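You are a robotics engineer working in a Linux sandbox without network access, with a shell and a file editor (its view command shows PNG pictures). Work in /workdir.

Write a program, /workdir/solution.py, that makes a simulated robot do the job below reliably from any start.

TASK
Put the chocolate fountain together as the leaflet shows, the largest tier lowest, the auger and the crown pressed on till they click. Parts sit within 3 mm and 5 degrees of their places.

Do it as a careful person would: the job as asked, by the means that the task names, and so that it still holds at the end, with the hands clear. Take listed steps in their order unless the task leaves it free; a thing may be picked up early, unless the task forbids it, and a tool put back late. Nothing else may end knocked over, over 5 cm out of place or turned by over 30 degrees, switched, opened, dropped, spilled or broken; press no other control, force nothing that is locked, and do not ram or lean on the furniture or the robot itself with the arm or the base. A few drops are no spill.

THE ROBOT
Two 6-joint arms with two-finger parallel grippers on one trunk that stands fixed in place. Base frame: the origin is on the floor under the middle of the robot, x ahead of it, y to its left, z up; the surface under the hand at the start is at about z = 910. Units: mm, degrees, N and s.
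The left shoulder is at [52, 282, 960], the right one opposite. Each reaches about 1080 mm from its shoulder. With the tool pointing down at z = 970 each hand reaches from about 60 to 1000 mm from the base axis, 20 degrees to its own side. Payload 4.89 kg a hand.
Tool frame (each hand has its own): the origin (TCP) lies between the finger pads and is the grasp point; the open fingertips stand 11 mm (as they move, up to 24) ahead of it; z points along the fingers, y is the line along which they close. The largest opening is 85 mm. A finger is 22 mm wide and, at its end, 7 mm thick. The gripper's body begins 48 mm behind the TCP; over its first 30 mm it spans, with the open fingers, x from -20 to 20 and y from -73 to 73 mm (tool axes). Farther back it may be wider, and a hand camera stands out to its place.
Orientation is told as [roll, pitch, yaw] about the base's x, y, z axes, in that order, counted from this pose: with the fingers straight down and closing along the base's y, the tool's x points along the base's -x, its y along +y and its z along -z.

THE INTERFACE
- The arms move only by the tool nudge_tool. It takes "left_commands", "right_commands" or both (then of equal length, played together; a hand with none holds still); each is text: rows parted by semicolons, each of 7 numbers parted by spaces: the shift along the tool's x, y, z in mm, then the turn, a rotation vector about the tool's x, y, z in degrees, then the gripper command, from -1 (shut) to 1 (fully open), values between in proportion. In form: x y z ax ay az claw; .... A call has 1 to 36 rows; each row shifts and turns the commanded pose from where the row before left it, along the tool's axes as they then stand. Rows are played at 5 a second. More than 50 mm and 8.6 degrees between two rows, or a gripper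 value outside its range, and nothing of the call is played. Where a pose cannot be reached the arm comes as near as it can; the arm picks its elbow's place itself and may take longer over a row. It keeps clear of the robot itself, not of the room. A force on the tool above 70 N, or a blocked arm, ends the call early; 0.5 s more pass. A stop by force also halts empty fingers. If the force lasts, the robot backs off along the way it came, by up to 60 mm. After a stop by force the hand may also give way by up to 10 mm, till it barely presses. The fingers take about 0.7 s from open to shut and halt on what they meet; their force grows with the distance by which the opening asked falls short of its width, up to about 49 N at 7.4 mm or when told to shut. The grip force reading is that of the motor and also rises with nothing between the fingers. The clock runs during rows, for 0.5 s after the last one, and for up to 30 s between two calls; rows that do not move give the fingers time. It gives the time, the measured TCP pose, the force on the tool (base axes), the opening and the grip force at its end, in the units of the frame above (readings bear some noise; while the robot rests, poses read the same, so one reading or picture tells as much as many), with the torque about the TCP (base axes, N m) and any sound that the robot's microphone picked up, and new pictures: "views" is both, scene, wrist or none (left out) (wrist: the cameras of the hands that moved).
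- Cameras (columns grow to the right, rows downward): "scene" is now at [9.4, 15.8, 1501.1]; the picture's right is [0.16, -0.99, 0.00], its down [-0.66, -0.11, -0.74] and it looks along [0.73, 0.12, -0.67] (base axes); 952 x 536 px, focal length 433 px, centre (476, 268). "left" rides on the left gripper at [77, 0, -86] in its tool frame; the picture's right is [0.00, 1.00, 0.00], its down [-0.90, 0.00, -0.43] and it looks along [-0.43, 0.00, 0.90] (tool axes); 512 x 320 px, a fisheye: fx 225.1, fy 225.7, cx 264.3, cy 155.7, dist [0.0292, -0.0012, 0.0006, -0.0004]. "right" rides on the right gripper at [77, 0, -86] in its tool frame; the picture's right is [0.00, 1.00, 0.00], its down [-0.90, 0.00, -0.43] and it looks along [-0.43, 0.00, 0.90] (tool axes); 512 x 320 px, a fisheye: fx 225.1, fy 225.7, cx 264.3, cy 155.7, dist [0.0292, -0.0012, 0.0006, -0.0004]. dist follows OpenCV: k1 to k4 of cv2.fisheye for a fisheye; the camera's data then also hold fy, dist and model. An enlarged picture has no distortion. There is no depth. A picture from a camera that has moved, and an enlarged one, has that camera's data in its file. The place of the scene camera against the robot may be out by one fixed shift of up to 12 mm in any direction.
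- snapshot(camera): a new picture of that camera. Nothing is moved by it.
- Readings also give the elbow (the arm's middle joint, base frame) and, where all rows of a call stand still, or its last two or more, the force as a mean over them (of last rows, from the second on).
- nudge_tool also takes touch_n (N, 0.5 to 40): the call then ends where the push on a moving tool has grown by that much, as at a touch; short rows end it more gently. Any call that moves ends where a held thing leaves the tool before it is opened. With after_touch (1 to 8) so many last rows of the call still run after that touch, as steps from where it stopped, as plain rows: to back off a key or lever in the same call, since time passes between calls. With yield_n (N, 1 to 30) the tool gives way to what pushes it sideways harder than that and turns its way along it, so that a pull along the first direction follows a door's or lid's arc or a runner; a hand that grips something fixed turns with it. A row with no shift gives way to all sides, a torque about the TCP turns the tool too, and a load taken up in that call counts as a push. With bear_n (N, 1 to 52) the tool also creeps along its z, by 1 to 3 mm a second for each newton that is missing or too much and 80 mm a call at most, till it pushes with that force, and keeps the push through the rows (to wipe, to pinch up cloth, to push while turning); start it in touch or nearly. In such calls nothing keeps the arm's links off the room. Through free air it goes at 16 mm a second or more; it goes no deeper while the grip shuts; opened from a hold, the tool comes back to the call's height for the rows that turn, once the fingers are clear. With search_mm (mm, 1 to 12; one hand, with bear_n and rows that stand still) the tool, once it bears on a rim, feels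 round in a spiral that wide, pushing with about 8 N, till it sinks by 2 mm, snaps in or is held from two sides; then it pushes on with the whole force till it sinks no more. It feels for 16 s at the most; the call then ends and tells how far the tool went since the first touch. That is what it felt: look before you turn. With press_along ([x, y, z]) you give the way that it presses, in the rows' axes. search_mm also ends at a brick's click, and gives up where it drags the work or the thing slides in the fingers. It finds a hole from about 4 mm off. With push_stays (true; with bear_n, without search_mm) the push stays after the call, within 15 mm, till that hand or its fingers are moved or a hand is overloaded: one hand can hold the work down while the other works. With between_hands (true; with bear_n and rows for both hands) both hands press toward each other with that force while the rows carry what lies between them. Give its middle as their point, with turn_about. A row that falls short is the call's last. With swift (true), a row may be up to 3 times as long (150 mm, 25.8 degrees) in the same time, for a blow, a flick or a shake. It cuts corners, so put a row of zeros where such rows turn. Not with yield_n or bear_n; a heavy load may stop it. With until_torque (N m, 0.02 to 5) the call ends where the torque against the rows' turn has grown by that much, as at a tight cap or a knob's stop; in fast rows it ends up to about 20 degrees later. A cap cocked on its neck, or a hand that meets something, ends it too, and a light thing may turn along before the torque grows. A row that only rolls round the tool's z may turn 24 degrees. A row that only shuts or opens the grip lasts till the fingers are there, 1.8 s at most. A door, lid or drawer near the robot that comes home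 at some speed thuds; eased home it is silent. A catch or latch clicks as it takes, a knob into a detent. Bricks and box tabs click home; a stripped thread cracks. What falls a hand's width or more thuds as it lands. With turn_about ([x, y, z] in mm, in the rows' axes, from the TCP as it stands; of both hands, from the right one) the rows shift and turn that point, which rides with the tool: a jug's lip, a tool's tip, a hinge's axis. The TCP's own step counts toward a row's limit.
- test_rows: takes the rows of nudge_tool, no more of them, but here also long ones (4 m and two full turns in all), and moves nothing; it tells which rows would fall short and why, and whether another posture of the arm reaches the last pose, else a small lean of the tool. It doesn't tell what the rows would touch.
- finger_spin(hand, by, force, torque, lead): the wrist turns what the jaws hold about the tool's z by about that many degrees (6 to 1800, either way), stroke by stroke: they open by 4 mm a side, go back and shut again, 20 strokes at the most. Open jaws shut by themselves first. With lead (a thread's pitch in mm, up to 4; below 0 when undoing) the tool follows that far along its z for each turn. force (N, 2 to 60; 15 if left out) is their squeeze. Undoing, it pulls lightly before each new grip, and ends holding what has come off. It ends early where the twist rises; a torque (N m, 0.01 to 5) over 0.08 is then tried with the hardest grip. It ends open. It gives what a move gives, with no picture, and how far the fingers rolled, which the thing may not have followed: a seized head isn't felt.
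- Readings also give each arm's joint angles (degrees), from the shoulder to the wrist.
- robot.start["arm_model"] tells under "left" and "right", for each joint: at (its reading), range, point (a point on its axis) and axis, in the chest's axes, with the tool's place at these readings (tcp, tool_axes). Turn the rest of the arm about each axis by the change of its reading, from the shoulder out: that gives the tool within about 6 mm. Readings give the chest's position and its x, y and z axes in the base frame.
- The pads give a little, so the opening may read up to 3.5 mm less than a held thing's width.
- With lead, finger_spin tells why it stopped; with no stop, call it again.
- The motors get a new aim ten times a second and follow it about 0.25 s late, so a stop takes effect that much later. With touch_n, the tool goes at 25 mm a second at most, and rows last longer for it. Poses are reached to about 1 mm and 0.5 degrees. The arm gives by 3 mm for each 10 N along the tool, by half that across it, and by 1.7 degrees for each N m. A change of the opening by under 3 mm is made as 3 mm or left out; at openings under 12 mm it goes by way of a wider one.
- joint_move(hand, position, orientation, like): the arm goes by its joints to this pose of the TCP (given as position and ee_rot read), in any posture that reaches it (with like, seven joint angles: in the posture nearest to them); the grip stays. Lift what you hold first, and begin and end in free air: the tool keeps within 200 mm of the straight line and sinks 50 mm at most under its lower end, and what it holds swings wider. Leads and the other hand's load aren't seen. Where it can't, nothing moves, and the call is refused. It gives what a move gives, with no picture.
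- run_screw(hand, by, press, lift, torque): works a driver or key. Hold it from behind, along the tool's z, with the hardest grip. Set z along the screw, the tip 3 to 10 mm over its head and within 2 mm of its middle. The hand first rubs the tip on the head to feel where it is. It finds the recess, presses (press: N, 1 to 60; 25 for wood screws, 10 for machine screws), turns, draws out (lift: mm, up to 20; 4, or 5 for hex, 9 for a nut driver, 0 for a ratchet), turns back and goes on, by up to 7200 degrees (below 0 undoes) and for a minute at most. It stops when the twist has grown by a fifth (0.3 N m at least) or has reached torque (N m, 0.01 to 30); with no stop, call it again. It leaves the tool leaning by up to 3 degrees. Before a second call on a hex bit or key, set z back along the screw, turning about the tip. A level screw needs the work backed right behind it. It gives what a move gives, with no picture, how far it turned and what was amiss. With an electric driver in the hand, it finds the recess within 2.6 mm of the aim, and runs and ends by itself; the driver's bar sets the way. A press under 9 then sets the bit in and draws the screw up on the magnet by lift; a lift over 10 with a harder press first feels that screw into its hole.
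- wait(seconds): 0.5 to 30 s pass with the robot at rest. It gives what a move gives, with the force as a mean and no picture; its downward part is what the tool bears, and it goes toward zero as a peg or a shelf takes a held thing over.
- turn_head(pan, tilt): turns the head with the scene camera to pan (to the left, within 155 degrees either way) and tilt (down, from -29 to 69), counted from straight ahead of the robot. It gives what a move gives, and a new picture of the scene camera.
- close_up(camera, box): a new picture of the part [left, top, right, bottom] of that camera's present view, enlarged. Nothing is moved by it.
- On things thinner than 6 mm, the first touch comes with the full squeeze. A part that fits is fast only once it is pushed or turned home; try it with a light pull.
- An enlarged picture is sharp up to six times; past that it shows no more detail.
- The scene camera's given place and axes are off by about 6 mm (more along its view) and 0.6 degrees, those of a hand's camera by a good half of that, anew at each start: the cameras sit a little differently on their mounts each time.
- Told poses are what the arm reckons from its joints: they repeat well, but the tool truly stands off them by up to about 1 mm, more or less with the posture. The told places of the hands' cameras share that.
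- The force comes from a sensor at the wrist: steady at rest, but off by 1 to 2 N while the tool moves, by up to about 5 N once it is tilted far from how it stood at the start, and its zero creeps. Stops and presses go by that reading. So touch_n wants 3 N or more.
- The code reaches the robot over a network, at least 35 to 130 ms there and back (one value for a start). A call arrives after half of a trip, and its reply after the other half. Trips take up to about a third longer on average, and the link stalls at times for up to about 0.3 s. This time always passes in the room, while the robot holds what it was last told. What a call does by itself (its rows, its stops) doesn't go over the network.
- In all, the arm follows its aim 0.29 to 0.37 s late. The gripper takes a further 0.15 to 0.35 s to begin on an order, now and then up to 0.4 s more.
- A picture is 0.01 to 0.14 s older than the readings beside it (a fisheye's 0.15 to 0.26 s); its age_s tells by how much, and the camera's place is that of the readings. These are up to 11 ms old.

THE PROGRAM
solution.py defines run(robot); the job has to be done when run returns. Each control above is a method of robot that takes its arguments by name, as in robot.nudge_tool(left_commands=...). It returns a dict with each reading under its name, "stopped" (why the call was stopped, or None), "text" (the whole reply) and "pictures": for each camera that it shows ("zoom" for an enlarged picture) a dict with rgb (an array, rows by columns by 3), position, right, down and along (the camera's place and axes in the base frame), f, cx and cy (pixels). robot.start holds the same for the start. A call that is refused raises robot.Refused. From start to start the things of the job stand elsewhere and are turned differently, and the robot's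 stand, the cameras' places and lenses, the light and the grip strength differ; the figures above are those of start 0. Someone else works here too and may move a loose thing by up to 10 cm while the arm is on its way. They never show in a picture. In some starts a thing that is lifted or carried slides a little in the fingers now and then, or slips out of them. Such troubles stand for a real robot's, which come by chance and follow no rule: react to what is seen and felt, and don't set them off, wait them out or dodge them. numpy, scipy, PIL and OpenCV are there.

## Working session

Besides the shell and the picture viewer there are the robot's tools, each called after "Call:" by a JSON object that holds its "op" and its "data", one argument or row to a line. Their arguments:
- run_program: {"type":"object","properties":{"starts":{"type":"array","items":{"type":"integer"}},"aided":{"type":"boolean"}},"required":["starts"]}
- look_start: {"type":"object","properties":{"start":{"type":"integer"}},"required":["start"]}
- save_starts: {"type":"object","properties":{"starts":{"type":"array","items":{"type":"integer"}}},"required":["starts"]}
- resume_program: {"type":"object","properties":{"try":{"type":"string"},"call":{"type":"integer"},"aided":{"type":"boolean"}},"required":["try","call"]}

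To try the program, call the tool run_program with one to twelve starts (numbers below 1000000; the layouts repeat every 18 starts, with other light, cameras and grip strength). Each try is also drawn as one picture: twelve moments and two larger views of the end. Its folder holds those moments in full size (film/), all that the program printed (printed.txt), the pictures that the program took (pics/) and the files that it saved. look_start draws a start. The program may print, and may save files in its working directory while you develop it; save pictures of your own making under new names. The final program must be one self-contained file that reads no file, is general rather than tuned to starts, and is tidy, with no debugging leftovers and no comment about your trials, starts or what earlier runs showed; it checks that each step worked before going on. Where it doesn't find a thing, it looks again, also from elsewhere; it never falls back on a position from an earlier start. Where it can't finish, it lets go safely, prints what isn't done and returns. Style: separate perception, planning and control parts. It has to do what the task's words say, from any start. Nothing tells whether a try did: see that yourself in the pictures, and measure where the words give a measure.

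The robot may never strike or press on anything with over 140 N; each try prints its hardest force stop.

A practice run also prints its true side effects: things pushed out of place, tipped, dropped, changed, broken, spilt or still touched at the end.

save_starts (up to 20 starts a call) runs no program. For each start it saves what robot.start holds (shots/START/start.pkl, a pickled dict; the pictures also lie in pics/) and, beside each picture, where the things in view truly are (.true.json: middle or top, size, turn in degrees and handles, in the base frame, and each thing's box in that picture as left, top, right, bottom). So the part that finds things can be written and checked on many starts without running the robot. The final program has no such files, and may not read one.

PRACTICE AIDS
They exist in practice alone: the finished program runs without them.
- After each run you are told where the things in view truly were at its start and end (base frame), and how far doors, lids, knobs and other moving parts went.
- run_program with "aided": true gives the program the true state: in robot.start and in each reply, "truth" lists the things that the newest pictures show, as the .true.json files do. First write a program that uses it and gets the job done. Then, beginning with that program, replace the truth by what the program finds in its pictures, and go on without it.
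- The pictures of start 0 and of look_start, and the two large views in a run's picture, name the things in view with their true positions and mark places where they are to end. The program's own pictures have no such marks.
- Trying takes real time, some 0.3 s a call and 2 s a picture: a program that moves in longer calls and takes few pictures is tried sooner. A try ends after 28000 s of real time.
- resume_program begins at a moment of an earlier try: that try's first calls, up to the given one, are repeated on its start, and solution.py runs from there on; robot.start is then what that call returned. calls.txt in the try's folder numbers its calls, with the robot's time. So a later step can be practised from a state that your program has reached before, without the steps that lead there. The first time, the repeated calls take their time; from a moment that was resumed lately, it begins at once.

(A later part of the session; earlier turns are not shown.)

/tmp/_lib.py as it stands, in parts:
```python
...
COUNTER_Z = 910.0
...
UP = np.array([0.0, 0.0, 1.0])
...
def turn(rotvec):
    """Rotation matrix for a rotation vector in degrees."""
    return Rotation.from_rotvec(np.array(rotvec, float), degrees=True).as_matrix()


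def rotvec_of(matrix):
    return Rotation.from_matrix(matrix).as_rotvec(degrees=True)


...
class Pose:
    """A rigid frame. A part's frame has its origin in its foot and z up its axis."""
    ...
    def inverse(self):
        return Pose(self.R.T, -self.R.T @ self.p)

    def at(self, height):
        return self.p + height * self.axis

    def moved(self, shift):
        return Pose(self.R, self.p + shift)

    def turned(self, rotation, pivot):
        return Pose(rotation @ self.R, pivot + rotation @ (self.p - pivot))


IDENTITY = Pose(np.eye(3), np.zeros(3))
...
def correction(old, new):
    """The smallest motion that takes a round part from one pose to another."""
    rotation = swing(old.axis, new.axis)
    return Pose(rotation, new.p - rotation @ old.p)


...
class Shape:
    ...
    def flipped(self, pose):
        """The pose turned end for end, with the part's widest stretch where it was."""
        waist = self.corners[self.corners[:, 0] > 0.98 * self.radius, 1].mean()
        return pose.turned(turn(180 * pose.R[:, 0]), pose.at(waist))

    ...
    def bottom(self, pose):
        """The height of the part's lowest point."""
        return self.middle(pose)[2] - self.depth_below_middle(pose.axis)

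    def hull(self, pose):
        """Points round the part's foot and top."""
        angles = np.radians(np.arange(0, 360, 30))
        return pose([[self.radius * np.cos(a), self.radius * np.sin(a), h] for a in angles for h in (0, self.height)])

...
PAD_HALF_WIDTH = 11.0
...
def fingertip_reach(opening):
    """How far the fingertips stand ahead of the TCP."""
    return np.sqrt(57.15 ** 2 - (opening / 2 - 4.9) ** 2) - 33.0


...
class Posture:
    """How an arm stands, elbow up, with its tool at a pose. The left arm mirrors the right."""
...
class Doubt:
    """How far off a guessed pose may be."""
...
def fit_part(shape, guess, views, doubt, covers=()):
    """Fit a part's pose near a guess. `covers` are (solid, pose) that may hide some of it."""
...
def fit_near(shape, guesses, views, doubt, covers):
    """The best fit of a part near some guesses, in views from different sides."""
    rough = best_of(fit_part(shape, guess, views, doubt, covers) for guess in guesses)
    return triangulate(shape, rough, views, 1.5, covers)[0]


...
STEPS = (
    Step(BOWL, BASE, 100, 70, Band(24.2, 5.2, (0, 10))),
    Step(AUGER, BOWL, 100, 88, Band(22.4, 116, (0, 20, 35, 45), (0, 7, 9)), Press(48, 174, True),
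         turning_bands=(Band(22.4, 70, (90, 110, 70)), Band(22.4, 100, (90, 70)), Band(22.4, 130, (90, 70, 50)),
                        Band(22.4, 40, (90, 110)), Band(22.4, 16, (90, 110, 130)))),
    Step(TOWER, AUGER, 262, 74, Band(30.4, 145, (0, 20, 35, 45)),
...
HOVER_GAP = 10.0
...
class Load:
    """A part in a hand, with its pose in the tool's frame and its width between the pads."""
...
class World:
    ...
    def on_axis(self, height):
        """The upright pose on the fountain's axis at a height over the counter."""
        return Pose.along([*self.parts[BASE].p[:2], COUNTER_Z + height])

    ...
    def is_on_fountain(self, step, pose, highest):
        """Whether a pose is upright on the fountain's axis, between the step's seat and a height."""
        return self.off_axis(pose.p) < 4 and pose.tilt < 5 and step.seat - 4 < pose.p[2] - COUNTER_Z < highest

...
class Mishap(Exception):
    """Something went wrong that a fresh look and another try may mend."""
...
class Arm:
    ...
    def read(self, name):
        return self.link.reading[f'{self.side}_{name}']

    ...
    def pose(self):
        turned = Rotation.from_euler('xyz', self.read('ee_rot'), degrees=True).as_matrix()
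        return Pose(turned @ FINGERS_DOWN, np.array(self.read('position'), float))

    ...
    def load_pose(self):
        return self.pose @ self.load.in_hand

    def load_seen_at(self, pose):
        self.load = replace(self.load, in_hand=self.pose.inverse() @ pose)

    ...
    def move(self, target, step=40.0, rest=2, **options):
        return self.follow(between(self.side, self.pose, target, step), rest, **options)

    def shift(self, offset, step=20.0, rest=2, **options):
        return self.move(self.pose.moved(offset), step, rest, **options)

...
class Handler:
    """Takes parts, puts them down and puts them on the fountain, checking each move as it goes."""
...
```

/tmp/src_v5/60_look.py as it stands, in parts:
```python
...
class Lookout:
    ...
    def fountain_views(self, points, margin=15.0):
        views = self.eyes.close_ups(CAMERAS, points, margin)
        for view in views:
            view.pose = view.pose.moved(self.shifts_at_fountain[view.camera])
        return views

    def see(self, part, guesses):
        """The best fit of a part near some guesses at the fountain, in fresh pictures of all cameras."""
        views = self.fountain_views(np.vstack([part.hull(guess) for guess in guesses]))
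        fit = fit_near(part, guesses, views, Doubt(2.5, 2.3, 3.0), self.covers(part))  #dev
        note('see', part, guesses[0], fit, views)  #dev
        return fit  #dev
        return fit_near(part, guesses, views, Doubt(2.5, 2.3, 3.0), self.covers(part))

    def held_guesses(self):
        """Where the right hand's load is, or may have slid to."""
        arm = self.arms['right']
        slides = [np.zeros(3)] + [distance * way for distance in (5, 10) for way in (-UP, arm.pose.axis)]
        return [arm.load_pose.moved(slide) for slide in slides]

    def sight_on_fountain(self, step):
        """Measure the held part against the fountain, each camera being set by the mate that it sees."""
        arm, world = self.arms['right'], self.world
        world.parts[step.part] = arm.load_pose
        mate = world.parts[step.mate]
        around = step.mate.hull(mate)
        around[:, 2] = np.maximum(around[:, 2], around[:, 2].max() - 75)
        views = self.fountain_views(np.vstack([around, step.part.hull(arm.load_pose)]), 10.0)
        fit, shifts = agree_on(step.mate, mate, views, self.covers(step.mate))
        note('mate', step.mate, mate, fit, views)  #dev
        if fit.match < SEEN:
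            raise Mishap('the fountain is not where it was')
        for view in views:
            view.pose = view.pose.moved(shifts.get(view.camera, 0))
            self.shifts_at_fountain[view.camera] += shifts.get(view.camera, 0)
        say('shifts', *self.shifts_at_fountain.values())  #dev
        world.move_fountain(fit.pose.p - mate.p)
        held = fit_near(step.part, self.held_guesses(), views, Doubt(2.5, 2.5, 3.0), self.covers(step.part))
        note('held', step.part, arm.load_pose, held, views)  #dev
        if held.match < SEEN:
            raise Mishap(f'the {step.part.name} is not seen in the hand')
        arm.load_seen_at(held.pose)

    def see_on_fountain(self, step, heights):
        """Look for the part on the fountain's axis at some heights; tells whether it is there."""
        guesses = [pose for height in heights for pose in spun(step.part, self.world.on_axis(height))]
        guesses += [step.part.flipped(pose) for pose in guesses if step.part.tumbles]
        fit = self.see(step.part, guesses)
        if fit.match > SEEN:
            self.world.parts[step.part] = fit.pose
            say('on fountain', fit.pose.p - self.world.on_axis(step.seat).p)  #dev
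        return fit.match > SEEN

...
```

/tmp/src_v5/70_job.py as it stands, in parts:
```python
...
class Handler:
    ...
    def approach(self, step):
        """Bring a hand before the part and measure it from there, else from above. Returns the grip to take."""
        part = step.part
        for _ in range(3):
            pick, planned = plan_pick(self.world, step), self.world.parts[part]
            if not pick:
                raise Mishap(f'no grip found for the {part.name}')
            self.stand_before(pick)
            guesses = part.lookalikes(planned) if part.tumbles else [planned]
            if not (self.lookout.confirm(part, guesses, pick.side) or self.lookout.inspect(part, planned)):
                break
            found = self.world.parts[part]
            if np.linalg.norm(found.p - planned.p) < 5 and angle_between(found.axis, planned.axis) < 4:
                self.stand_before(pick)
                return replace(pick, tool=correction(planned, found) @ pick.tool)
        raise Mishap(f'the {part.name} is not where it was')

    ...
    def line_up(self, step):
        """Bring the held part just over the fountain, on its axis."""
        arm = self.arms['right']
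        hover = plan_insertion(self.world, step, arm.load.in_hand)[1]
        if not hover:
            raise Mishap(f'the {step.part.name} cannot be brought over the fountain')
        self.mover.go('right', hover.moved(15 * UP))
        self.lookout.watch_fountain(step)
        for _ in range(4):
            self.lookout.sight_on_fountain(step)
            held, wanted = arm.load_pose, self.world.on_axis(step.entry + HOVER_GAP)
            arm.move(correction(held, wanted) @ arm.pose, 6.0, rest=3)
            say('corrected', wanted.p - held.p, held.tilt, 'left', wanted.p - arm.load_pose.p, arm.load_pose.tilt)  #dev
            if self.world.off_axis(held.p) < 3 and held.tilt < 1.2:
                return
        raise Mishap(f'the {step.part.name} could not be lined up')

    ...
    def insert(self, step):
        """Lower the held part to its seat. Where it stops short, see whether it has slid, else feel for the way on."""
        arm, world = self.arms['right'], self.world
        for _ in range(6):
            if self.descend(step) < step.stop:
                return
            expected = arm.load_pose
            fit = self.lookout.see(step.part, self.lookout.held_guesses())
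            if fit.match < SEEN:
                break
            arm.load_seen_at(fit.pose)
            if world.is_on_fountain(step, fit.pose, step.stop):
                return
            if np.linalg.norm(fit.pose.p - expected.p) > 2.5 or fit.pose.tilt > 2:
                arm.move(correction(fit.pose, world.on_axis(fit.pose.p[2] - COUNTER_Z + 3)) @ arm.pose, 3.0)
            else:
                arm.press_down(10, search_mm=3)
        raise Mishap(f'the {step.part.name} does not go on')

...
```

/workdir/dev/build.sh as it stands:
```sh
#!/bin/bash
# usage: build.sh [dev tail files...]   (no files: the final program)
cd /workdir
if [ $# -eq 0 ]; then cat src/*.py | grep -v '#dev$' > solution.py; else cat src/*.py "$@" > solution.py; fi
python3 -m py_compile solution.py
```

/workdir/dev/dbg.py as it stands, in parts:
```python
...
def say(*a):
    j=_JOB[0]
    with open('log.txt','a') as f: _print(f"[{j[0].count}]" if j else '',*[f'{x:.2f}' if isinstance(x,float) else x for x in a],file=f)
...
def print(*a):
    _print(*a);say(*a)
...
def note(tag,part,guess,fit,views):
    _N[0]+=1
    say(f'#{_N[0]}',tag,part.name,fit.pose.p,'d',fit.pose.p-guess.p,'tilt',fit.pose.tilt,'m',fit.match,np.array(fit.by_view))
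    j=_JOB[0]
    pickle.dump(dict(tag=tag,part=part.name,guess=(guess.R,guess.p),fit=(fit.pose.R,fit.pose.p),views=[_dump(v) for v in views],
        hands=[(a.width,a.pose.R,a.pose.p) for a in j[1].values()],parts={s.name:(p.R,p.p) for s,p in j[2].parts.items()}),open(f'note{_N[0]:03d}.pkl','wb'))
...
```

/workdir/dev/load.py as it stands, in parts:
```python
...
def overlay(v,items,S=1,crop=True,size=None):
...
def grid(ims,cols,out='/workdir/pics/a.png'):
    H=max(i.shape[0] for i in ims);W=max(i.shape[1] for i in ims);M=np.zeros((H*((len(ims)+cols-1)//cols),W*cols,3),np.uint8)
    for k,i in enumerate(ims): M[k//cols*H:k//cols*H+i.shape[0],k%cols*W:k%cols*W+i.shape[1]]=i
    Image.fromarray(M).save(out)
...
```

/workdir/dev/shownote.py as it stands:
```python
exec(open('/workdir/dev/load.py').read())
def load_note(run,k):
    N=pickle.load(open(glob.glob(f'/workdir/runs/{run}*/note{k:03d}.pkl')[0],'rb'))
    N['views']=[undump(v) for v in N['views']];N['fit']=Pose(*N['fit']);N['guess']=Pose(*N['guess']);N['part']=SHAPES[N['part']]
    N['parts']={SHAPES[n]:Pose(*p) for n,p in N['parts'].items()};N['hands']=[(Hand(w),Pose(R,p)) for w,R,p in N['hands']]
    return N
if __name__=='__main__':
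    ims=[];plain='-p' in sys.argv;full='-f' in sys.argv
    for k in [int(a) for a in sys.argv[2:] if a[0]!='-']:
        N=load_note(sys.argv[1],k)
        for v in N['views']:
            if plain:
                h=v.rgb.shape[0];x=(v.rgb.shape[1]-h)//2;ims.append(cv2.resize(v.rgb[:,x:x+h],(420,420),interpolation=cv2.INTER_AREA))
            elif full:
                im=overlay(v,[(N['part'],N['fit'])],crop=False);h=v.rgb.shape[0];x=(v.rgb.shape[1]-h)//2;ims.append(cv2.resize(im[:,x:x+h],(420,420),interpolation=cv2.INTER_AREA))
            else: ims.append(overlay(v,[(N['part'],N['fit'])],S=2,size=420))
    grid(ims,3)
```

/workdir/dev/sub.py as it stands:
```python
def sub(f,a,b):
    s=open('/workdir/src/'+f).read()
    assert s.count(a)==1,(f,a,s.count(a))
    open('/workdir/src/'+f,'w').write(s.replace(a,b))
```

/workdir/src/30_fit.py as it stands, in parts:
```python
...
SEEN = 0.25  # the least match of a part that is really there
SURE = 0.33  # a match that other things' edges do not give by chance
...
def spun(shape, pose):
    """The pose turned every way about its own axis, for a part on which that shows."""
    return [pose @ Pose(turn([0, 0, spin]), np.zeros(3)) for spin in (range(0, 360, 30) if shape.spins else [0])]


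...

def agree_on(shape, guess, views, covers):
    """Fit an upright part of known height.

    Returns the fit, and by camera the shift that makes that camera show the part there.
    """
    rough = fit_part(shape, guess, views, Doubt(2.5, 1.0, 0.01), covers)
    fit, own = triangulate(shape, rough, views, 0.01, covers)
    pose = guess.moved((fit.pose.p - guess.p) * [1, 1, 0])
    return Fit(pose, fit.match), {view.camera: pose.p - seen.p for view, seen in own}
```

```bash
cd /workdir && cat > dev/k1.py <<'E'
import sys;sys.argv=sys.argv[:1];__name__='x'
exec(open('/workdir/dev/shownote.py').read())
N=load_note('040_start3021',10)
part=N['part'];g=N['guess'];views=N['views']
tool=N['hands'][1][1];print('tool',tool.p,tool.R,N['hands'][1][0].low[0]);print('guess',g.p,g.axis)
covers=N['hands']+[(s,p) for s,p in N['parts'].items() if s is not part]
pads=tool.at(fingertip_reach(22.4)-PAD_HALF_WIDTH)
t=time.time();res=[]
for sl in (0,10,20,30,40):
  for a in range(-24,25,6):
    for sp in (0,90,180,270):
        p=g.moved(-sl*g.axis).turned(turn(a*tool.R[:,1]),pads)@Pose(turn([0,0,sp]),np.zeros(3))
        f=fit_part(part,p,views,Doubt(3,3,4),covers);res.append((f.match,sl,a,sp,f))
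res.sort(key=lambda r:-r[0]);print(time.time()-t,len(res))
for r in res[:10]: print(r[:4],r[4].pose.p,r[4].pose.tilt,r[4].by_view)
f=fit_near(part,[res[0][4].pose],views,Doubt(2.5,2.5,3),covers);print(f.match,f.pose.p-g.p,f.pose.tilt)
ih=tool.inverse()@f.pose;ig=tool.inverse()@g;print(ih.p,ih.axis,ig.p,ig.axis,rotvec_of(ih.R@ig.R.T))
ims=[]
for v in views:
    im=overlay(v,[(part,f.pose)],crop=False);h=v.rgb.shape[0];x=(v.rgb.shape[1]-h)//2;ims.append(cv2.resize(im[:,x:x+h],(420,420),interpolation=cv2.INTER_AREA))
grid(ims,3)
E
python3 dev/k1.py
```

```text
tool [ 500.6 -347.1 1174.3] [[-1.   -0.02 -0.  ]
 [-0.02  1.   -0.01]
 [ 0.   -0.01 -1.  ]] [-11.    10.8    1.84]
guess [ 499.61 -346.83 1035.29] [0. 0. 1.]
14.246269702911377 180
(0.5286216525634512, 40, 18, 0) [ 454.08 -336.98 1006.13] 17.131943214894626 (np.float64(0.5198265758732298), np.float64(0.531845783148664), np.float64(0.4341070486940953))
(0.528391859185346, 40, 12, 0) [ 454.1  -336.98 1006.12] 17.12785451513378 (np.float64(0.5191691154374629), np.float64(0.5328560820937555), np.float64(0.4330599381646821))
(0.5272086532237515, 30, 18, 0) [ 454.11 -336.96 1006.27] 17.13947851115994 (np.float64(0.5156148357250551), np.float64(0.5292585256475693), np.float64(0.4374523985452464))
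(0.490040340232117, 30, 12, 0) [ 454.48 -337.03 1007.18] 17.076104106651552 (np.float64(0.4775379272350968), np.float64(0.5010154973281205), np.float64(0.3996230017572056))
(0.48722125657613874, 40, 12, 270) [ 453.03 -336.72 1002.15] 17.059205311379976 (np.float64(0.479520936327672), np.float64(0.4843054084567827), np.float64(0.40649841793923935))
(0.48579265877557176, 40, 18, 270) [ 452.97 -336.72 1002.09] 17.076681626250878 (np.float64(0.480612597533744), np.float64(0.4798813384128635), np.float64(0.40589389130809844))
(0.4709497521187331, 30, 12, 90) [ 455.85 -337.49 1011.9 ] 17.081525481726253 (np.float64(0.45969505901119356), np.float64(0.4930093726312132), np.float64(0.3682383380017738))
(0.46999660857104136, 30, 18, 90) [ 455.82 -337.48 1011.89] 17.094793190705072 (np.float64(0.4602900399680402), np.float64(0.49039820335731826), np.float64(0.3673544452062136))
(0.46181642722351995, 40, 18, 90) [ 450.59 -336.12  993.3 ] 16.937901042406175 (np.float64(0.40657094629354956), np.float64(0.4830925059183848), np.float64(0.4134261834881553))
(0.45776084457166105, 20, 12, 180) [ 457.47 -337.9  1017.17] 17.040339219144634 (np.float64(0.4412407801967469), np.float64(0.48334942666035297), np.float64(0.3619655925906668))
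0.5505199882243266 [-45.48   9.74 -29.09] 16.930591663140504
[ 45.7   11.99 168.18] [-0.28 -0.09 -0.96] [  0.5    1.26 139.  ] [ 0.   -0.01 -1.  ] [-1.96 16.97 19.27]
```

View /workdir/pics/a.png

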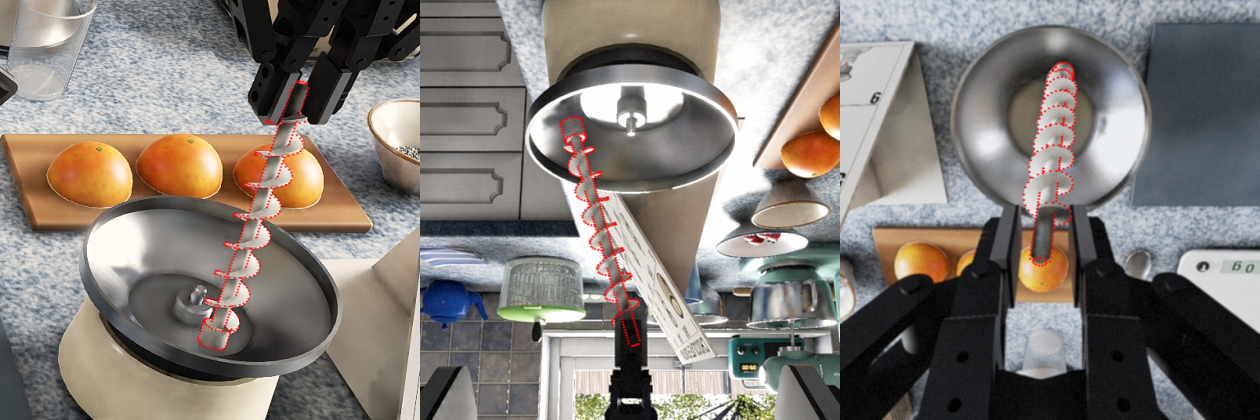

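```bash
cd /workdir && python3 - <<'E'
import glob,re,numpy as np,collections
rows=[]
for f in sorted(glob.glob('runs/*/log.txt')):
    run=f.split('/')[1]
    if int(run[:3])<20: continue
    for l in open(f):
        m=re.search(r'#(\d+) held ([a-z ]+) \[(.*?)\] d \[(.*?)\] tilt ([\d.]+) m ([\d.]+)',l)
        if m: rows.append((run,int(m[1]),m[2],np.array(m[4].split(),float),float(m[5]),float(m[6])))
print(len(rows),len({r[0] for r in rows}))
for r in rows:
    if np.linalg.norm(r[3])>7 or r[5]<0.28 or r[4]>5: print(r)
E
```

```text
742 92
('022_start216', 18, 'tower', array([ -1.  ,   1.35, -19.86]), 1.03, 0.58)
('022_start217', 13, 'tower', array([ 7.97, -0.27,  1.03]), 2.86, 0.55)
('022_start223', 22, 'tower', array([  1.47,   0.62, -10.07]), 2.62, 0.54)
('026_start321', 44, 'guide', array([-3.43,  1.8 ,  4.35]), 2.4, 0.25)
('026_start321', 46, 'guide', array([-3.63,  1.77,  0.47]), 4.17, 0.25)
('036_start2063', 16, 'tower', array([ -0.53,   1.25, -16.86]), 0.33, 0.55)
('040_start3021', 10, 'auger', array([ -6.52,  -2.84, -11.36]), 5.31, 0.14)
```

```bash
cd /workdir && python3 - <<'E'
exec(open('/workdir/dev/sub.py').read())
sub('src/60_look.py','''    def see(self, part, guesses):
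        """The best fit of a part near some guesses at the fountain, in fresh pictures of all cameras."""
        views = self.fountain_views(np.vstack([part.hull(guess) for guess in guesses]))
        fit = fit_near(part, guesses, views, Doubt(2.5, 2.3, 3.0), self.covers(part))  #dev
        note('see', part, guesses[0], fit, views)  #dev
        return fit  #dev
        return fit_near(part, guesses, views, Doubt(2.5, 2.3, 3.0), self.covers(part))

    def held_guesses(self):
        """Where the right hand's load is, or may have slid to."""
        arm = self.arms['right']
        slides = [np.zeros(3)] + [distance * way for distance in (5, 10) for way in (-UP, arm.pose.axis)]
        return [arm.load_pose.moved(slide) for slide in slides]
''','''    def measure_load(self, views=None):
        """Measure how the right hand's load sits in the fingers; tells whether it is seen there."""
        arm = self.arms['right']
        part = arm.load.part
        views = views or self.fountain_views(part.hull(arm.load_pose), 20.0)
        fit = fit_held(arm.load, arm.pose, views, self.covers(part))
        note('held', part, arm.load_pose, fit, views)  #dev
        if fit.match > SEEN:
            arm.load_seen_at(fit.pose)
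        return fit.match > SEEN
''')
sub('src/60_look.py','''        held = fit_near(step.part, self.held_guesses(), views, Doubt(2.5, 2.5, 3.0), self.covers(step.part))
        note('held', step.part, arm.load_pose, held, views)  #dev
        if held.match < SEEN:
            raise Mishap(f'the {step.part.name} is not seen in the hand')
        arm.load_seen_at(held.pose)
''','''        if not self.measure_load(views):
            raise Mishap(f'the {step.part.name} is not seen in the hand')
''')
sub('src/60_look.py','''        guesses = [pose for height in heights for pose in spun(step.part, self.world.on_axis(height))]
        guesses += [step.part.flipped(pose) for pose in guesses if step.part.tumbles]
        fit = self.see(step.part, guesses)
        if fit.match > SEEN:
            self.world.parts[step.part] = fit.pose
''','''        part = step.part
        guesses = [pose for height in heights for pose in spun(part, self.world.on_axis(height))]
        guesses += [part.flipped(pose) for pose in guesses if part.tumbles]
        views = self.fountain_views(np.vstack([part.hull(guess) for guess in guesses]))
        fit = fit_near(part, guesses, views, Doubt(2.5, 2.3, 3.0), self.covers(part))
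        note('see', part, guesses[0], fit, views)  #dev
        if fit.match > SEEN:
            self.world.parts[part] = fit.pose
''')
sub('src/30_fit.py','''def agree_on(shape, guess, views, covers):''','''def fit_held(load, tool, views, covers):
    """Fit a hand's load, which may have slid down or toward the fingertips, or even swung between the pads."""
    part, doubt = load.part, Doubt(2.5, 2.5, 3.0)
    slides = [distance * way for distance in np.arange(5, 7 + part.height / 5, 5) for way in (-UP, tool.axis)]
    slid = [(tool @ load.in_hand).moved(slide) for slide in [np.zeros(3), *slides]]
    fit = fit_near(part, slid, views, doubt, covers)
    if fit.match > SEEN:
        return fit
    pads = tool.at(fingertip_reach(load.width) - PAD_HALF_WIDTH)
    swung = [pose.turned(turn(angle * tool.R[:, 1]), pads) for pose in slid for angle in range(-21, 22, 6)]
    swung_fit = fit_near(part, swung, views, doubt, covers)
    return swung_fit if swung_fit.match > SURE else fit


def agree_on(shape, guess, views, covers):''')
sub('src/70_job.py','''            arm.move(correction(held, wanted) @ arm.pose, 6.0, rest=3)
''','''            sunk = wanted.p[2] - step.part.bottom(held)
            if sunk > HOVER_GAP / 2:
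                arm.shift(sunk * UP, 6.0)
            arm.move(correction(arm.load_pose, wanted) @ arm.pose, 6.0, rest=3)
''')
sub('src/70_job.py','''            fit = self.lookout.see(step.part, self.lookout.held_guesses())
            if fit.match < SEEN:
                break
            arm.load_seen_at(fit.pose)
            if world.is_on_fountain(step, fit.pose, step.stop):
                return
            if np.linalg.norm(fit.pose.p - expected.p) > 2.5 or fit.pose.tilt > 2:
                arm.move(correction(fit.pose, world.on_axis(fit.pose.p[2] - COUNTER_Z + 3)) @ arm.pose, 3.0)
''','''            if not self.lookout.measure_load():
                break
            held = arm.load_pose
            if world.is_on_fountain(step, held, step.stop):
                return
            if np.linalg.norm(held.p - expected.p) > 2.5 or held.tilt > 2:
                arm.move(correction(held, world.on_axis(held.p[2] - COUNTER_Z + 3)) @ arm.pose, 3.0)
''')
E
grep -n "held_guesses\|\.see(" src/*.py
cat > dev/k2.py <<'E'
import sys,re;__name__='x'
exec(open('/workdir/dev/shownote.py').read())
from multiprocessing import Pool
jobs=[]
for f in sorted(glob.glob('runs/*/log.txt')):
    run=f.split('/')[1]
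    if int(run[:3])<22: continue
    for l in open(f):
        m=re.search(r'#(\d+) held ([a-z ]+) \[(.*?)\] d \[(.*?)\] tilt ([\d.]+) m ([\d.]+)',l)
        if m and os.path.exists(f'runs/{run}/note{int(m[1]):03d}.pkl') and (m[2] in('auger','tower') or float(m[6])<0.33): jobs.append((run,int(m[1]),float(m[6])))
W={s.part:s.band.width for s in STEPS}
def one(j):
    N=load_note(j[0],j[1]);part=N['part'];tool=N['hands'][1][1]
    covers=N['hands']+[(Posture(s,h[1]),IDENTITY) for s,h in zip(('left','right'),N['hands'])]+[(s,p) for s,p in N['parts'].items() if s is not part]
    t=time.time();f=fit_held(Load(part,tool.inverse()@N['guess'],W[part]),tool,N['views'],covers)
    return j,part.name,f.match,f.pose.p-N['fit'].p,f.pose.tilt,time.time()-t
print(len(jobs),os.cpu_count())
R=[one(j) for j in jobs]
for r in R:
    if np.linalg.norm(r[3])>1.5 or r[2]<0.27: print(r)
print('time',np.mean([r[5] for r in R]))
E
OMP_NUM_THREADS=1 timeout 570 python3 dev/k2.py
```

```text
src/60_look.py:124:    def held_guesses(self):
src/60_look.py:147:        held = fit_near(step.part, self.held_guesses(), views, Doubt(2.5, 2.5, 3.0), self.covers(step.part))
src/60_look.py:157:        fit = self.see(step.part, guesses)
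src/70_job.py:120:            fit = self.lookout.see(step.part, self.lookout.held_guesses())
208 2Traceback (most recent call last):
  File "<stdin>", line 2, in <module>
  File "<string>", line 2, in sub
FileNotFoundError: [Errno 2] No such file or directory: '/workdir/src/src/60_look.py'
Traceback (most recent call last):
  File "/workdir/dev/k2.py", line 18, in <module>
    R=[one(j) for j in jobs]
       ~~~^^^
  File "/workdir/dev/k2.py", line 15, in one
    t=time.time();f=fit_held(Load(part,tool.inverse()@N['guess'],W[part]),tool,N['views'],covers)
                    ^^^^^^^^
NameError: name 'fit_held' is not defined. Did you mean: 'fit_near'?
```

```bash
cd /workdir && python3 - <<'E'
exec(open('/workdir/dev/sub.py').read())
sub('60_look.py','''    def see(self, part, guesses):
        """The best fit of a part near some guesses at the fountain, in fresh pictures of all cameras."""
        views = self.fountain_views(np.vstack([part.hull(guess) for guess in guesses]))
        fit = fit_near(part, guesses, views, Doubt(2.5, 2.3, 3.0), self.covers(part))  #dev
        note('see', part, guesses[0], fit, views)  #dev
        return fit  #dev
        return fit_near(part, guesses, views, Doubt(2.5, 2.3, 3.0), self.covers(part))

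    def held_guesses(self):
        """Where the right hand's load is, or may have slid to."""
        arm = self.arms['right']
        slides = [np.zeros(3)] + [distance * way for distance in (5, 10) for way in (-UP, arm.pose.axis)]
        return [arm.load_pose.moved(slide) for slide in slides]
''','''    def measure_load(self, views=None):
        """Measure how the right hand's load sits in the fingers; tells whether it is seen there."""
        arm = self.arms['right']
        part = arm.load.part
        views = views or self.fountain_views(part.hull(arm.load_pose), 20.0)
        fit = fit_held(arm.load, arm.pose, views, self.covers(part))
        note('held', part, arm.load_pose, fit, views)  #dev
        if fit.match > SEEN:
            arm.load_seen_at(fit.pose)
        return fit.match > SEEN
''')
sub('60_look.py','''        held = fit_near(step.part, self.held_guesses(), views, Doubt(2.5, 2.5, 3.0), self.covers(step.part))
        note('held', step.part, arm.load_pose, held, views)  #dev
        if held.match < SEEN:
            raise Mishap(f'the {step.part.name} is not seen in the hand')
        arm.load_seen_at(held.pose)
''','''        if not self.measure_load(views):
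            raise Mishap(f'the {step.part.name} is not seen in the hand')
''')
sub('60_look.py','''        guesses = [pose for height in heights for pose in spun(step.part, self.world.on_axis(height))]
        guesses += [step.part.flipped(pose) for pose in guesses if step.part.tumbles]
        fit = self.see(step.part, guesses)
        if fit.match > SEEN:
            self.world.parts[step.part] = fit.pose
''','''        part = step.part
        guesses = [pose for height in heights for pose in spun(part, self.world.on_axis(height))]
        guesses += [part.flipped(pose) for pose in guesses if part.tumbles]
        views = self.fountain_views(np.vstack([part.hull(guess) for guess in guesses]))
        fit = fit_near(part, guesses, views, Doubt(2.5, 2.3, 3.0), self.covers(part))
        note('see', part, guesses[0], fit, views)  #dev
        if fit.match > SEEN:
            self.world.parts[part] = fit.pose
''')
sub('30_fit.py','''def agree_on(shape, guess, views, covers):''','''def fit_held(load, tool, views, covers):
    """Fit a hand's load, which may have slid down or toward the fingertips, or even swung between the pads."""
    part, doubt = load.part, Doubt(2.5, 2.5, 3.0)
    slides = [distance * way for distance in np.arange(5, 7 + part.height / 5, 5) for way in (-UP, tool.axis)]
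    slid = [(tool @ load.in_hand).moved(slide) for slide in [np.zeros(3), *slides]]
    fit = fit_near(part, slid, views, doubt, covers)
    if fit.match > SEEN:
        return fit
    pads = tool.at(fingertip_reach(load.width) - PAD_HALF_WIDTH)
    swung = [pose.turned(turn(angle * tool.R[:, 1]), pads) for pose in slid for angle in range(-21, 22, 6)]
    swung_fit = fit_near(part, swung, views, doubt, covers)
    return swung_fit if swung_fit.match > SURE else fit


def agree_on(shape, guess, views, covers):''')
sub('70_job.py','''            arm.move(correction(held, wanted) @ arm.pose, 6.0, rest=3)
''','''            sunk = wanted.p[2] - step.part.bottom(held)
            if sunk > HOVER_GAP / 2:
                arm.shift(sunk * UP, 6.0)
            arm.move(correction(arm.load_pose, wanted) @ arm.pose, 6.0, rest=3)
''')
sub('70_job.py','''            fit = self.lookout.see(step.part, self.lookout.held_guesses())
            if fit.match < SEEN:
                break
            arm.load_seen_at(fit.pose)
            if world.is_on_fountain(step, fit.pose, step.stop):
                return
            if np.linalg.norm(fit.pose.p - expected.p) > 2.5 or fit.pose.tilt > 2:
                arm.move(correction(fit.pose, world.on_axis(fit.pose.p[2] - COUNTER_Z + 3)) @ arm.pose, 3.0)
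''','''            if not self.lookout.measure_load():
                break
            held = arm.load_pose
            if world.is_on_fountain(step, held, step.stop):
                return
            if np.linalg.norm(held.p - expected.p) > 2.5 or held.tilt > 2:
                arm.move(correction(held, world.on_axis(held.p[2] - COUNTER_Z + 3)) @ arm.pose, 3.0)
''')
E
grep -n "held_guesses\|\.see(" src/*.py
OMP_NUM_THREADS=1 timeout 570 python3 dev/k2.py
```

```text
208 2
(('026_start321', 44, 0.25), 'guide', 0.24255380996434972, array([-0.24, -0.18, -0.65]), 2.438328421891188, 3.7387826442718506)
(('026_start321', 46, 0.25), 'guide', 0.2506559660976566, array([-0.03, -0.55, -0.46]), 4.5584824080433615, 0.8605084419250488)
(('040_start3021', 10, 0.14), 'auger', 0.5482968944569536, array([-38.9 ,  12.54, -17.75]), 16.96482171915904, 14.99416470527649)
time 2.4811945305420804
```

```bash
cd /workdir && grep -n "fit_held\|measure_load\|sunk" src/*.py && ls -la solution.py && ls runs | tail -5
```

```text
src/30_fit.py:209:def fit_held(load, tool, views, covers):
src/60_look.py:116:    def measure_load(self, views=None):
src/60_look.py:121:        fit = fit_held(arm.load, arm.pose, views, self.covers(part))
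src/60_look.py:144:        if not self.measure_load(views):
src/70_job.py:97:            sunk = wanted.p[2] - step.part.bottom(held)
src/70_job.py:98:            if sunk > HOVER_GAP / 2:
src/70_job.py:99:                arm.shift(sunk * UP, 6.0)
src/70_job.py:123:            if not self.lookout.measure_load():
-rw-r--r-- 1 agent agent 112314 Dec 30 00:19 solution.py
040_start3027
040_start3029
040_start3031
040_start3032
040_start3035
```

```bash
cd /workdir && cp -r src /tmp/src_v6 && cat > dev/tail_x.py <<'E'
_descend=Handler.descend
def _d(self,step):
    h=_descend(self,step)
    old=self.arms['right'].load
    say('TEST measure_load',self.lookout.measure_load())
    self.arms['right'].load=old
    return h
Handler.descend=_d
E
dev/build.sh dev/dbg.py dev/tail_x.py && echo ok
```

```text
ok
```

Call:
{"op": "run_program", "data": {
  "starts": [3021,3026]
}}

```text
start 3021: the program ran to its end; ended at 849 s after 390 calls; force stops 0; side effects: none; picture: runs/041_start3021/film.png
truly, at the start (base frame, mm): fountain motor base middle [501.0, -349.0, 960.0], turned 11.0 degrees; fountain bowl middle [521.0, -148.0, 941.0], turned -89.0 degrees; fountain tower middle [588.0, 54.0, 1009.0], turned 108.0 degrees; large tier middle [479.0, 24.0, 934.0], turned -89.0 degrees; medium tier middle [469.0, 164.0, 934.0], turned -89.0 degrees; small tier middle [469.0, 328.0, 934.0], turned 139.0 degrees; auger guide middle [642.0, 221.0, 924.0], turned -88.0 degrees; auger middle [588.0, 108.0, 1006.0], turned -89.0 degrees; fountain crown middle [597.0, 325.0, 938.0], turned 135.0 degrees; fountain parts board middle [519.0, 47.0, 922.0], turned -89.0 degrees
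truly, at the end (base frame, mm): fountain motor base middle [501.0, -349.0, 960.0], turned 11.0 degrees; fountain bowl middle [501.0, -345.0, 1002.0], turned -98.0 degrees; fountain tower middle [501.0, -346.0, 1074.0], turned 75.0 degrees; large tier middle [501.0, -346.0, 1055.0], turned -73.0 degrees; medium tier middle [501.0, -345.0, 1091.0], turned -56.0 degrees; small tier middle [501.0, -346.0, 1125.0], turned 79.0 degrees; auger guide middle [501.0, -346.0, 1166.0], turned 135.0 degrees; auger middle [501.0, -345.0, 1085.0], turned -175.0 degrees; fountain crown middle [501.0, -346.0, 1171.0], turned 91.0 degrees; leaflet middle [542.0, -692.0, 1043.0], turned -88.0 degrees
truly, parts that move: baking top drawer slides from 0 (shut) to 355 (open) mm: 0 at the start, 0 to 0 on the way, 0 at the end; kitchen scale tare button slides from 0 (shut) to 2 (open) mm: -0 at the start, -0 to -0 on the way, -0 at the end; press arm turns from -62 (shut) to 0 (open) degrees: -61.8 at the start, -61.8 to -61.8 on the way, -61.8 at the end; mixing left drawer slides from 0 (shut) to 355 (open) mm: 0 at the start, 0 to 0 on the way, 0 at the end; baking second drawer slides from 0 (shut) to 355 (open) mm: 0 at the start, 0 to 0 on the way, 0 at the end; mixing right drawer slides from 0 (shut) to 355 (open) mm: 0 at the start, 0 to 0 on the way, 0 at the end; grounds drawer slides from 0 (shut) to 80 (open) mm: 0 at the start, 0 to 0 on the way, 0 at the end
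tower, attempt 1: the tower slipped from the fingers
guide, attempt 1: no grip found for the guide
The fountain is put together.

start 3026: the program ran to its end; ended at 737 s after 344 calls; force stops 0; side effects: none; picture: runs/041_start3026/film.png
truly, at the start (base frame, mm): fountain motor base middle [644.0, -227.0, 960.0], turned -93.0 degrees; fountain bowl middle [688.0, -36.0, 941.0], turned -90.0 degrees; fountain tower middle [757.0, 130.0, 1009.0], turned -90.0 degrees; large tier middle [647.0, 137.0, 934.0], turned -90.0 degrees; medium tier middle [638.0, 277.0, 934.0], turned -90.0 degrees; small tier middle [585.0, 440.0, 931.0], turned 145.0 degrees; auger guide middle [759.0, 270.0, 928.0], turned -169.0 degrees; auger middle [757.0, 220.0, 1006.0], turned -90.0 degrees; fountain crown middle [719.0, 413.0, 938.0], turned 61.0 degrees; fountain parts board middle [687.0, 159.0, 922.0], turned -90.0 degrees
truly, at the end (base frame, mm): fountain motor base middle [644.0, -227.0, 960.0], turned -93.0 degrees; fountain bowl middle [647.0, -228.0, 1002.0], turned -104.0 degrees; fountain tower middle [647.0, -227.0, 1074.0], turned -119.0 degrees; large tier middle [647.0, -228.0, 1055.0], turned -120.0 degrees; medium tier middle [646.0, -227.0, 1091.0], turned -136.0 degrees; small tier middle [647.0, -227.0, 1125.0], turned 75.0 degrees; auger guide middle [647.0, -228.0, 1166.0], turned 131.0 degrees; auger middle [648.0, -227.0, 1085.0], turned -89.0 degrees; fountain crown middle [647.0, -227.0, 1171.0], turned 1.0 degrees; leaflet middle [684.0, -554.0, 1043.0], turned -92.0 degrees
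truly, parts that move: kitchen scale tare button slides from 0 (shut) to 2 (open) mm: -0 at the start, -0 to -0 on the way, -0 at the end; mixing left drawer slides from 0 (shut) to 355 (open) mm: 0 at the start, 0 to 0 on the way, 0 at the end; baking top drawer slides from 0 (shut) to 355 (open) mm: 0 at the start, 0 to 0 on the way, 0 at the end; mill crank turns from 0 (shut) to 360 (open) degrees: 0 at the start, 0 to 0 on the way, 0 at the end; baking second drawer slides from 0 (shut) to 355 (open) mm: 0 at the start, 0 to 0 on the way, 0 at the end
The fountain is put together.
```

```bash
cd /workdir && for r in runs/041_start3021 runs/041_start3026; do echo $r; grep -B1 "TEST" $r/log.txt | grep held | cut -c1-130; done; sed -n '/== tower/,/== large/p' runs/041_start3021/log.txt | grep -v "own\|shifts\|->" | cut -c1-140 | head -30; sed -n '/== guide/,/== crown/p' runs/041_start3021/log.txt | grep -v "own\|shifts\|->" | cut -c1-140
```

```text
runs/041_start3021
[53] #4 held bowl [ 500.31 -346.09  980.52] d [-0.09  0.   -0.15] tilt 0.24 m 0.53 []
[79] #9 held auger [ 499.88 -346.16  999.5 ] d [-0.29  0.12 -0.37] tilt 0.11 m 0.50 []
[136] #16 held tower [ 499.75 -347.09  984.65] d [-0.64 -0.74  0.38] tilt 0.24 m 0.54 []
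[164] #21 held large tier [ 500.12 -346.86 1040.27] d [ 0.05 -0.06 -0.19] tilt 0.14 m 0.66 []
[198] #28 held medium tier [ 499.64 -346.62 1075.88] d [-0.07 -0.3  -0.54] tilt 0.50 m 0.74 []
[231] #35 held small tier [ 500.43 -346.95 1110.16] d [-0.11 -0.13  0.01] tilt 0.31 m 0.77 []
[312] #45 held guide [ 500.18 -346.38 1170.46] d [0.43 0.04 0.04] tilt 0.40 m 0.52 []
[321] #47 held guide [ 498.97 -345.87 1158.89] d [-0.32 -0.51 -0.08] tilt 0.46 m 0.51 []
[366] #55 held crown [ 500.8  -346.79 1153.63] d [-0.24  0.08 -0.05] tilt 0.30 m 0.71 []
runs/041_start3026
[54] #4 held bowl [ 648.27 -227.33  980.73] d [ 0.18 -0.3   0.17] tilt 0.17 m 0.60 []
[85] #11 held auger [ 647.78 -226.74 1000.01] d [-0.    0.19 -0.06] tilt 0.50 m 0.54 []
[116] #16 held tower [ 647.48 -227.57  984.34] d [-1.18 -0.24  0.34] tilt 0.05 m 0.54 []
[151] #24 held large tier [ 646.19 -227.55 1040.08] d [-0.9   0.07 -0.29] tilt 0.09 m 0.67 []
[188] #32 held medium tier [ 647.63 -227.27 1076.22] d [-0.1  -0.   -0.31] tilt 0.10 m 0.67 []
[226] #40 held small tier [ 646.61 -227.43 1110.15] d [-0.29  0.01 -0.37] tilt 0.20 m 0.69 []
[256] #47 held guide [ 647.45 -226.94 1168.7 ] d [-0.17 -0.02  0.63] tilt 0.40 m 0.53 []
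[265] #49 held guide [ 647.63 -226.94 1159.99] d [ 0.58 -0.23 -1.18] tilt 0.92 m 0.64 []
[319] #56 held crown [ 647.25 -227.44 1154.51] d [ 0.98 -0.16  0.13] tilt 2.02 m 0.63 []
[86] == tower
[91] #11 confirm tower [586.02  53.83 918.46] d [ 0.01  0.05 -0.22] tilt 0.48 m 0.58 [0.45 0.28]
[96] gripped right 29.50 41.90 [-0.4  0.5  1.1] [-0.24  0.35  0.19]
[98] STOPPED stopped in row 11 (right hand): the held thing left the tool; the commanded pose is now the measured one
[98] tower, attempt 1: the tower slipped from the fingers
[110] fountain [-0.33  0.31  0.38] 0.54
[110] place [ 516.  -99. 1008.] 0.18
[114] #12 confirm tower [515.93 -99.28 918.66] d [-0.21  0.04  0.54] tilt 0.02 m 0.66 [0.64 0.58]
[117] #13 confirm tower [516.04 -99.4  918.41] d [ 0.15  0.07 -0.59] tilt 0.07 m 0.66 [0.53 0.52]
[122] gripped right 29.30 42.20 [0.2 0.1 1.2] [-0.31  0.2  -0.21]
[128] #14 mate auger [ 500.16 -345.99  998.  ] d [-0.47  0.39  0.  ] tilt 0.00 m 0.54 []
[128] #15 held tower [ 501.69 -346.75 1197.37] d [ 1.09 -1.26  0.17] tilt 0.20 m 0.63 []
[129] corrected [ -1.53   0.76 -15.37] 0.20 left [-0.23 -0.34  0.33] 0.20
[133] lowered [ 0.23 -0.36 74.27] [0.1 0.8 1.2]
[136] #16 held tower [ 499.75 -347.09  984.65] d [-0.64 -0.74  0.38] tilt 0.24 m 0.54 []
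[136] TEST measure_load True
[141] #17 see tower [ 500.11 -346.62  984.19] d [-0.05 -0.64  0.19] tilt 0.04 m 0.58 []
[141] on fountain [-0.05 -0.64  0.19]
[141] == large tier
[237] == guide
[242] #37 confirm guide [ 435.18 -513.2   918.08] d [ 2.53  1.26 -1.38] tilt 47.49 m 0.32 [0.32 0.  ]
[242] guide, attempt 1: no grip found for the guide
[253] fountain [ 0.61  0.39 -0.37] 0.37
[253] place [642. 220. 925.] 84.19
[256] #38 confirm guide [630.46 220.27 924.29] d [-20.5    0.31   0.2 ] tilt 89.39 m 0.68 [0.55 0.56]
[258] #39 confirm guide [630.26 220.32 924.45] d [-0.2   0.05  0.16] tilt 89.30 m 0.66 [0.55 0.57]
[262] #40 confirm guide [631.61 221.21 923.15] d [ 1.35  0.89 -1.31] tilt 89.82 m 0.68 [0.55 0.56]
[267] gripped left 28.40 41.70 [-0.1 -0.2  0. ] [-0.27  0.07 -0.13]
[277] #41 confirm guide [466.84  85.88 932.31] d [ 0.14 -0.95  1.68] tilt 89.69 m 0.73 [0.27 0.68]
[283] gripped left 28.40 41.70 [-0.2 -0.3 -0.1] [-0.16  0.01 -0.42]
[294] #42 confirm guide [ 477.33 -118.1   917.76] d [-1.35 -0.98  0.72] tilt 0.09 m 0.83 [0.83 0.  ]
[299] gripped right 28.40 42.40 [-0.7 -3.7  1.3] [ 0.19 -0.51  0.67]
[307] #43 mate tower [ 500.91 -346.75  984.  ] d [0.03 0.14 0.  ] tilt 0.00 m 0.51 []
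[307] #44 held guide [ 500.35 -347.18 1197.01] d [-0.39 -0.09  0.5 ] tilt 0.51 m 0.55 []
[308] corrected [  0.56   0.43 -15.01] 0.51 left [ 0.07 -0.02 -0.06] 0.30
[309] lowered [ -1.16   0.33 260.41] [1.2 2.8 0.4]
[312] #45 held guide [ 500.18 -346.38 1170.46] d [0.43 0.04 0.04] tilt 0.40 m 0.52 []
[312] TEST measure_load True
[315] #46 held guide [ 500.19 -346.37 1170.52] d [0.44 0.05 0.11] tilt 0.47 m 0.52 []
[316] STOPPED stopped in row 12 (right hand): it sank and bears again, or is held from two sides; the commanded pose is now the measured one
[316] pressed [ 507.1 -344.8 1187.3] [ 2.7  1.8 -0.4] None stopped in row 12 (right hand): it sank and bears again, or is held from two side
[317] eased [ 507.1 -344.7 1187.3] [ 2.8  1.6 -1.3]
[318] lowered [ -1.63   1.39 248.97] [ 2.2  2.3 -0.4]
[321] #47 held guide [ 498.97 -345.87 1158.89] d [-0.32 -0.51 -0.08] tilt 0.46 m 0.51 []
[321] TEST measure_load True
[327] #48 see guide [ 499.14 -346.24 1158.98] d [-1.77  0.51 -0.02] tilt 0.86 m 0.60 []
[327] on fountain [-1.77  0.51  1.98]
[331] touched [ 0.09 -0.85 -1.82]
[333] pressed slowly [ 500.6 -347.5 1198.2] [-1.4 -1.1 50.8] None
[334] eased [ 500.8 -347.6 1198.3] [-0.1 -0.3  4.8]
[340] #49 see guide [ 499.9  -346.62 1157.  ] d [-1.01  0.13 -2.  ] tilt 0.12 m 0.60 []
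[340] on fountain [-1.01  0.13  0.  ]
```

```bash
cd /workdir && head -1 runs/041_start3021/log.txt; head -1 runs/040_start3021/log.txt; python3 dev/shownote.py 041_start3021 37 38 -f; sed -n '/^class Search/,$p' src/35_find.py
```

```text
 survey 0.46 [515.  48. 919.] base [ 499. -345.  960.] t0 bowl [ 520. -148.  940.] t0 auger [ 587.  108. 1005.] t0 tower [ 586.   54. 1009.] t0 large tier [477.  24. 934.] t0 medium tier [468. 165. 933.] t0 small tier [468. 329. 933.] t1 crown [596. 326. 937.] t0 guide [ 440. -514.  925.] t55
 survey 0.48 [515.  48. 919.] base [ 499. -345.  960.] t0 bowl [ 520. -148.  940.] t0 auger [ 587.  108. 1005.] t0 tower [ 586.   54. 1008.] t0 large tier [477.  24. 933.] t0 medium tier [468. 165. 933.] t0 small tier [468. 329. 933.] t1 crown [596. 326. 937.] t0 guide [641. 220. 926.] t87
class Search:
    """Looks for parts in some views, and lets further views help to judge what it finds.

    `known` are the poses of the parts that are already accounted for.
    """

    def __init__(self, searched, further=()):
        self.maps = [EdgeMap(view) for view in searched]
        self.views = [*searched, *further]

    def board(self):
        return find_slab(self.maps[0], BOARD_HALF, [(480, 60, BOARD_Z), (680, 60, BOARD_Z)])

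    def scale(self, board):
        return find_slab(self.maps[0], SCALE_HALF, [(board.p[0] + 290, board.p[1] - 100, SCALE_Z)])

    def candidates(self, shape, edges, region, tilts, support, known):
        chosen = []
        for _, pose in likely_poses(shape, edges, region, tilts, support)[:300]:
            same = [p for p in chosen if np.linalg.norm(shape.middle(p) - shape.middle(pose)) < 15]
            if len(same) < 3 and all(angle_between(p.axis, pose.axis) > 15 for p in same):
                if not explained(shape, pose, edges.view.pose.p, known):
                    chosen.append(pose)
            if len(chosen) == (10 if any(tilts) else 3):
                break
        return chosen

    def fits(self, shape, region, tilts, supports, known):
        """Fits of a part within a region (low and high xy), on each support in turn."""
        doubt, covers = Doubt(2.5, 1.5, 7.0 if any(tilts) else 0.8), list(known.items())
        rough = [(fit_part(shape, pose, [edges.view], doubt, covers), edges) for edges in self.maps
                 for pose in self.candidates(shape, edges, region, tilts, supports[0], known)]
        found = []
        for first, edges in sorted(rough, key=lambda pair: -pair[0].match)[:3 + len(self.maps)]:
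            eye = edges.view.pose.p
            sight = shape.middle(first.pose) - eye
            penalty = float(edges.unlikeness(shape, first.pose, np.zeros((1, 3)))[0])
            for support in supports:
                guess = first.pose.moved(sight / sight[2] * (support - shape.bottom(first.pose)))
                fit = fit_part(shape, guess, self.views, doubt, covers)
                if not explained(shape, fit.pose, eye, known):
                    found.append(Fit(fit.pose, fit.match - penalty))
        return found

    def standing(self, shape, board, height):
        """The best fit of the base or the bowl, upright at a height over the counter."""
        region = board.p[:2] + [[-160, -620], [200, -240]]
        return best_of(self.fits(shape, region, (0,), (COUNTER_Z + height,), {}))

    def vessels(self, board):
        """The poses of the jug and the cup that stand behind the board, and of their handles."""
        found = {}
        for vessel, handle in HANDLES.items():
            body = best_of(self.fits(vessel, board.p[:2] + [[130, -450], [370, 450]], (0,), (COUNTER_Z,), {}))
            turned = best_of(fit_part(handle, pose, self.views, Doubt(0.5, 0.5, 0.1))
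                             for pose in spun(handle, body.pose))
            say('vessel', vessel.name, body.pose.p, body.match, turned.match)  #dev
            if body.match + turned.match > 2 * SEEN:
                found.update({vessel: body.pose, handle: turned.pose})
        return found

    def loose(self, shape, board, known):
        """The places where a loose part may lie, best first."""

        def judged(region, tilts):
            return [Fit(fit.pose, fit.match - oddness(shape, fit.pose, board))
                    for fit in self.fits(shape, region, tilts, SUPPORTS, known)]

        region = board.p[:2] + [[-140, -560], [300, 400]]
        found = judged(region, (0,))
        if best_of(found).match > 0.3:
            region = best_of(found).pose.p[:2] + [[-30, -30], [30, 30]]
        places = []
        for fit in sorted(found + judged(region, shape.rests), key=lambda fit: -fit.match):
            if fit.match > 0.08 and all(np.linalg.norm(shape.middle(fit.pose) - shape.middle(p)) > 25 for p in places):
                places.append(fit.pose)
        return places
```

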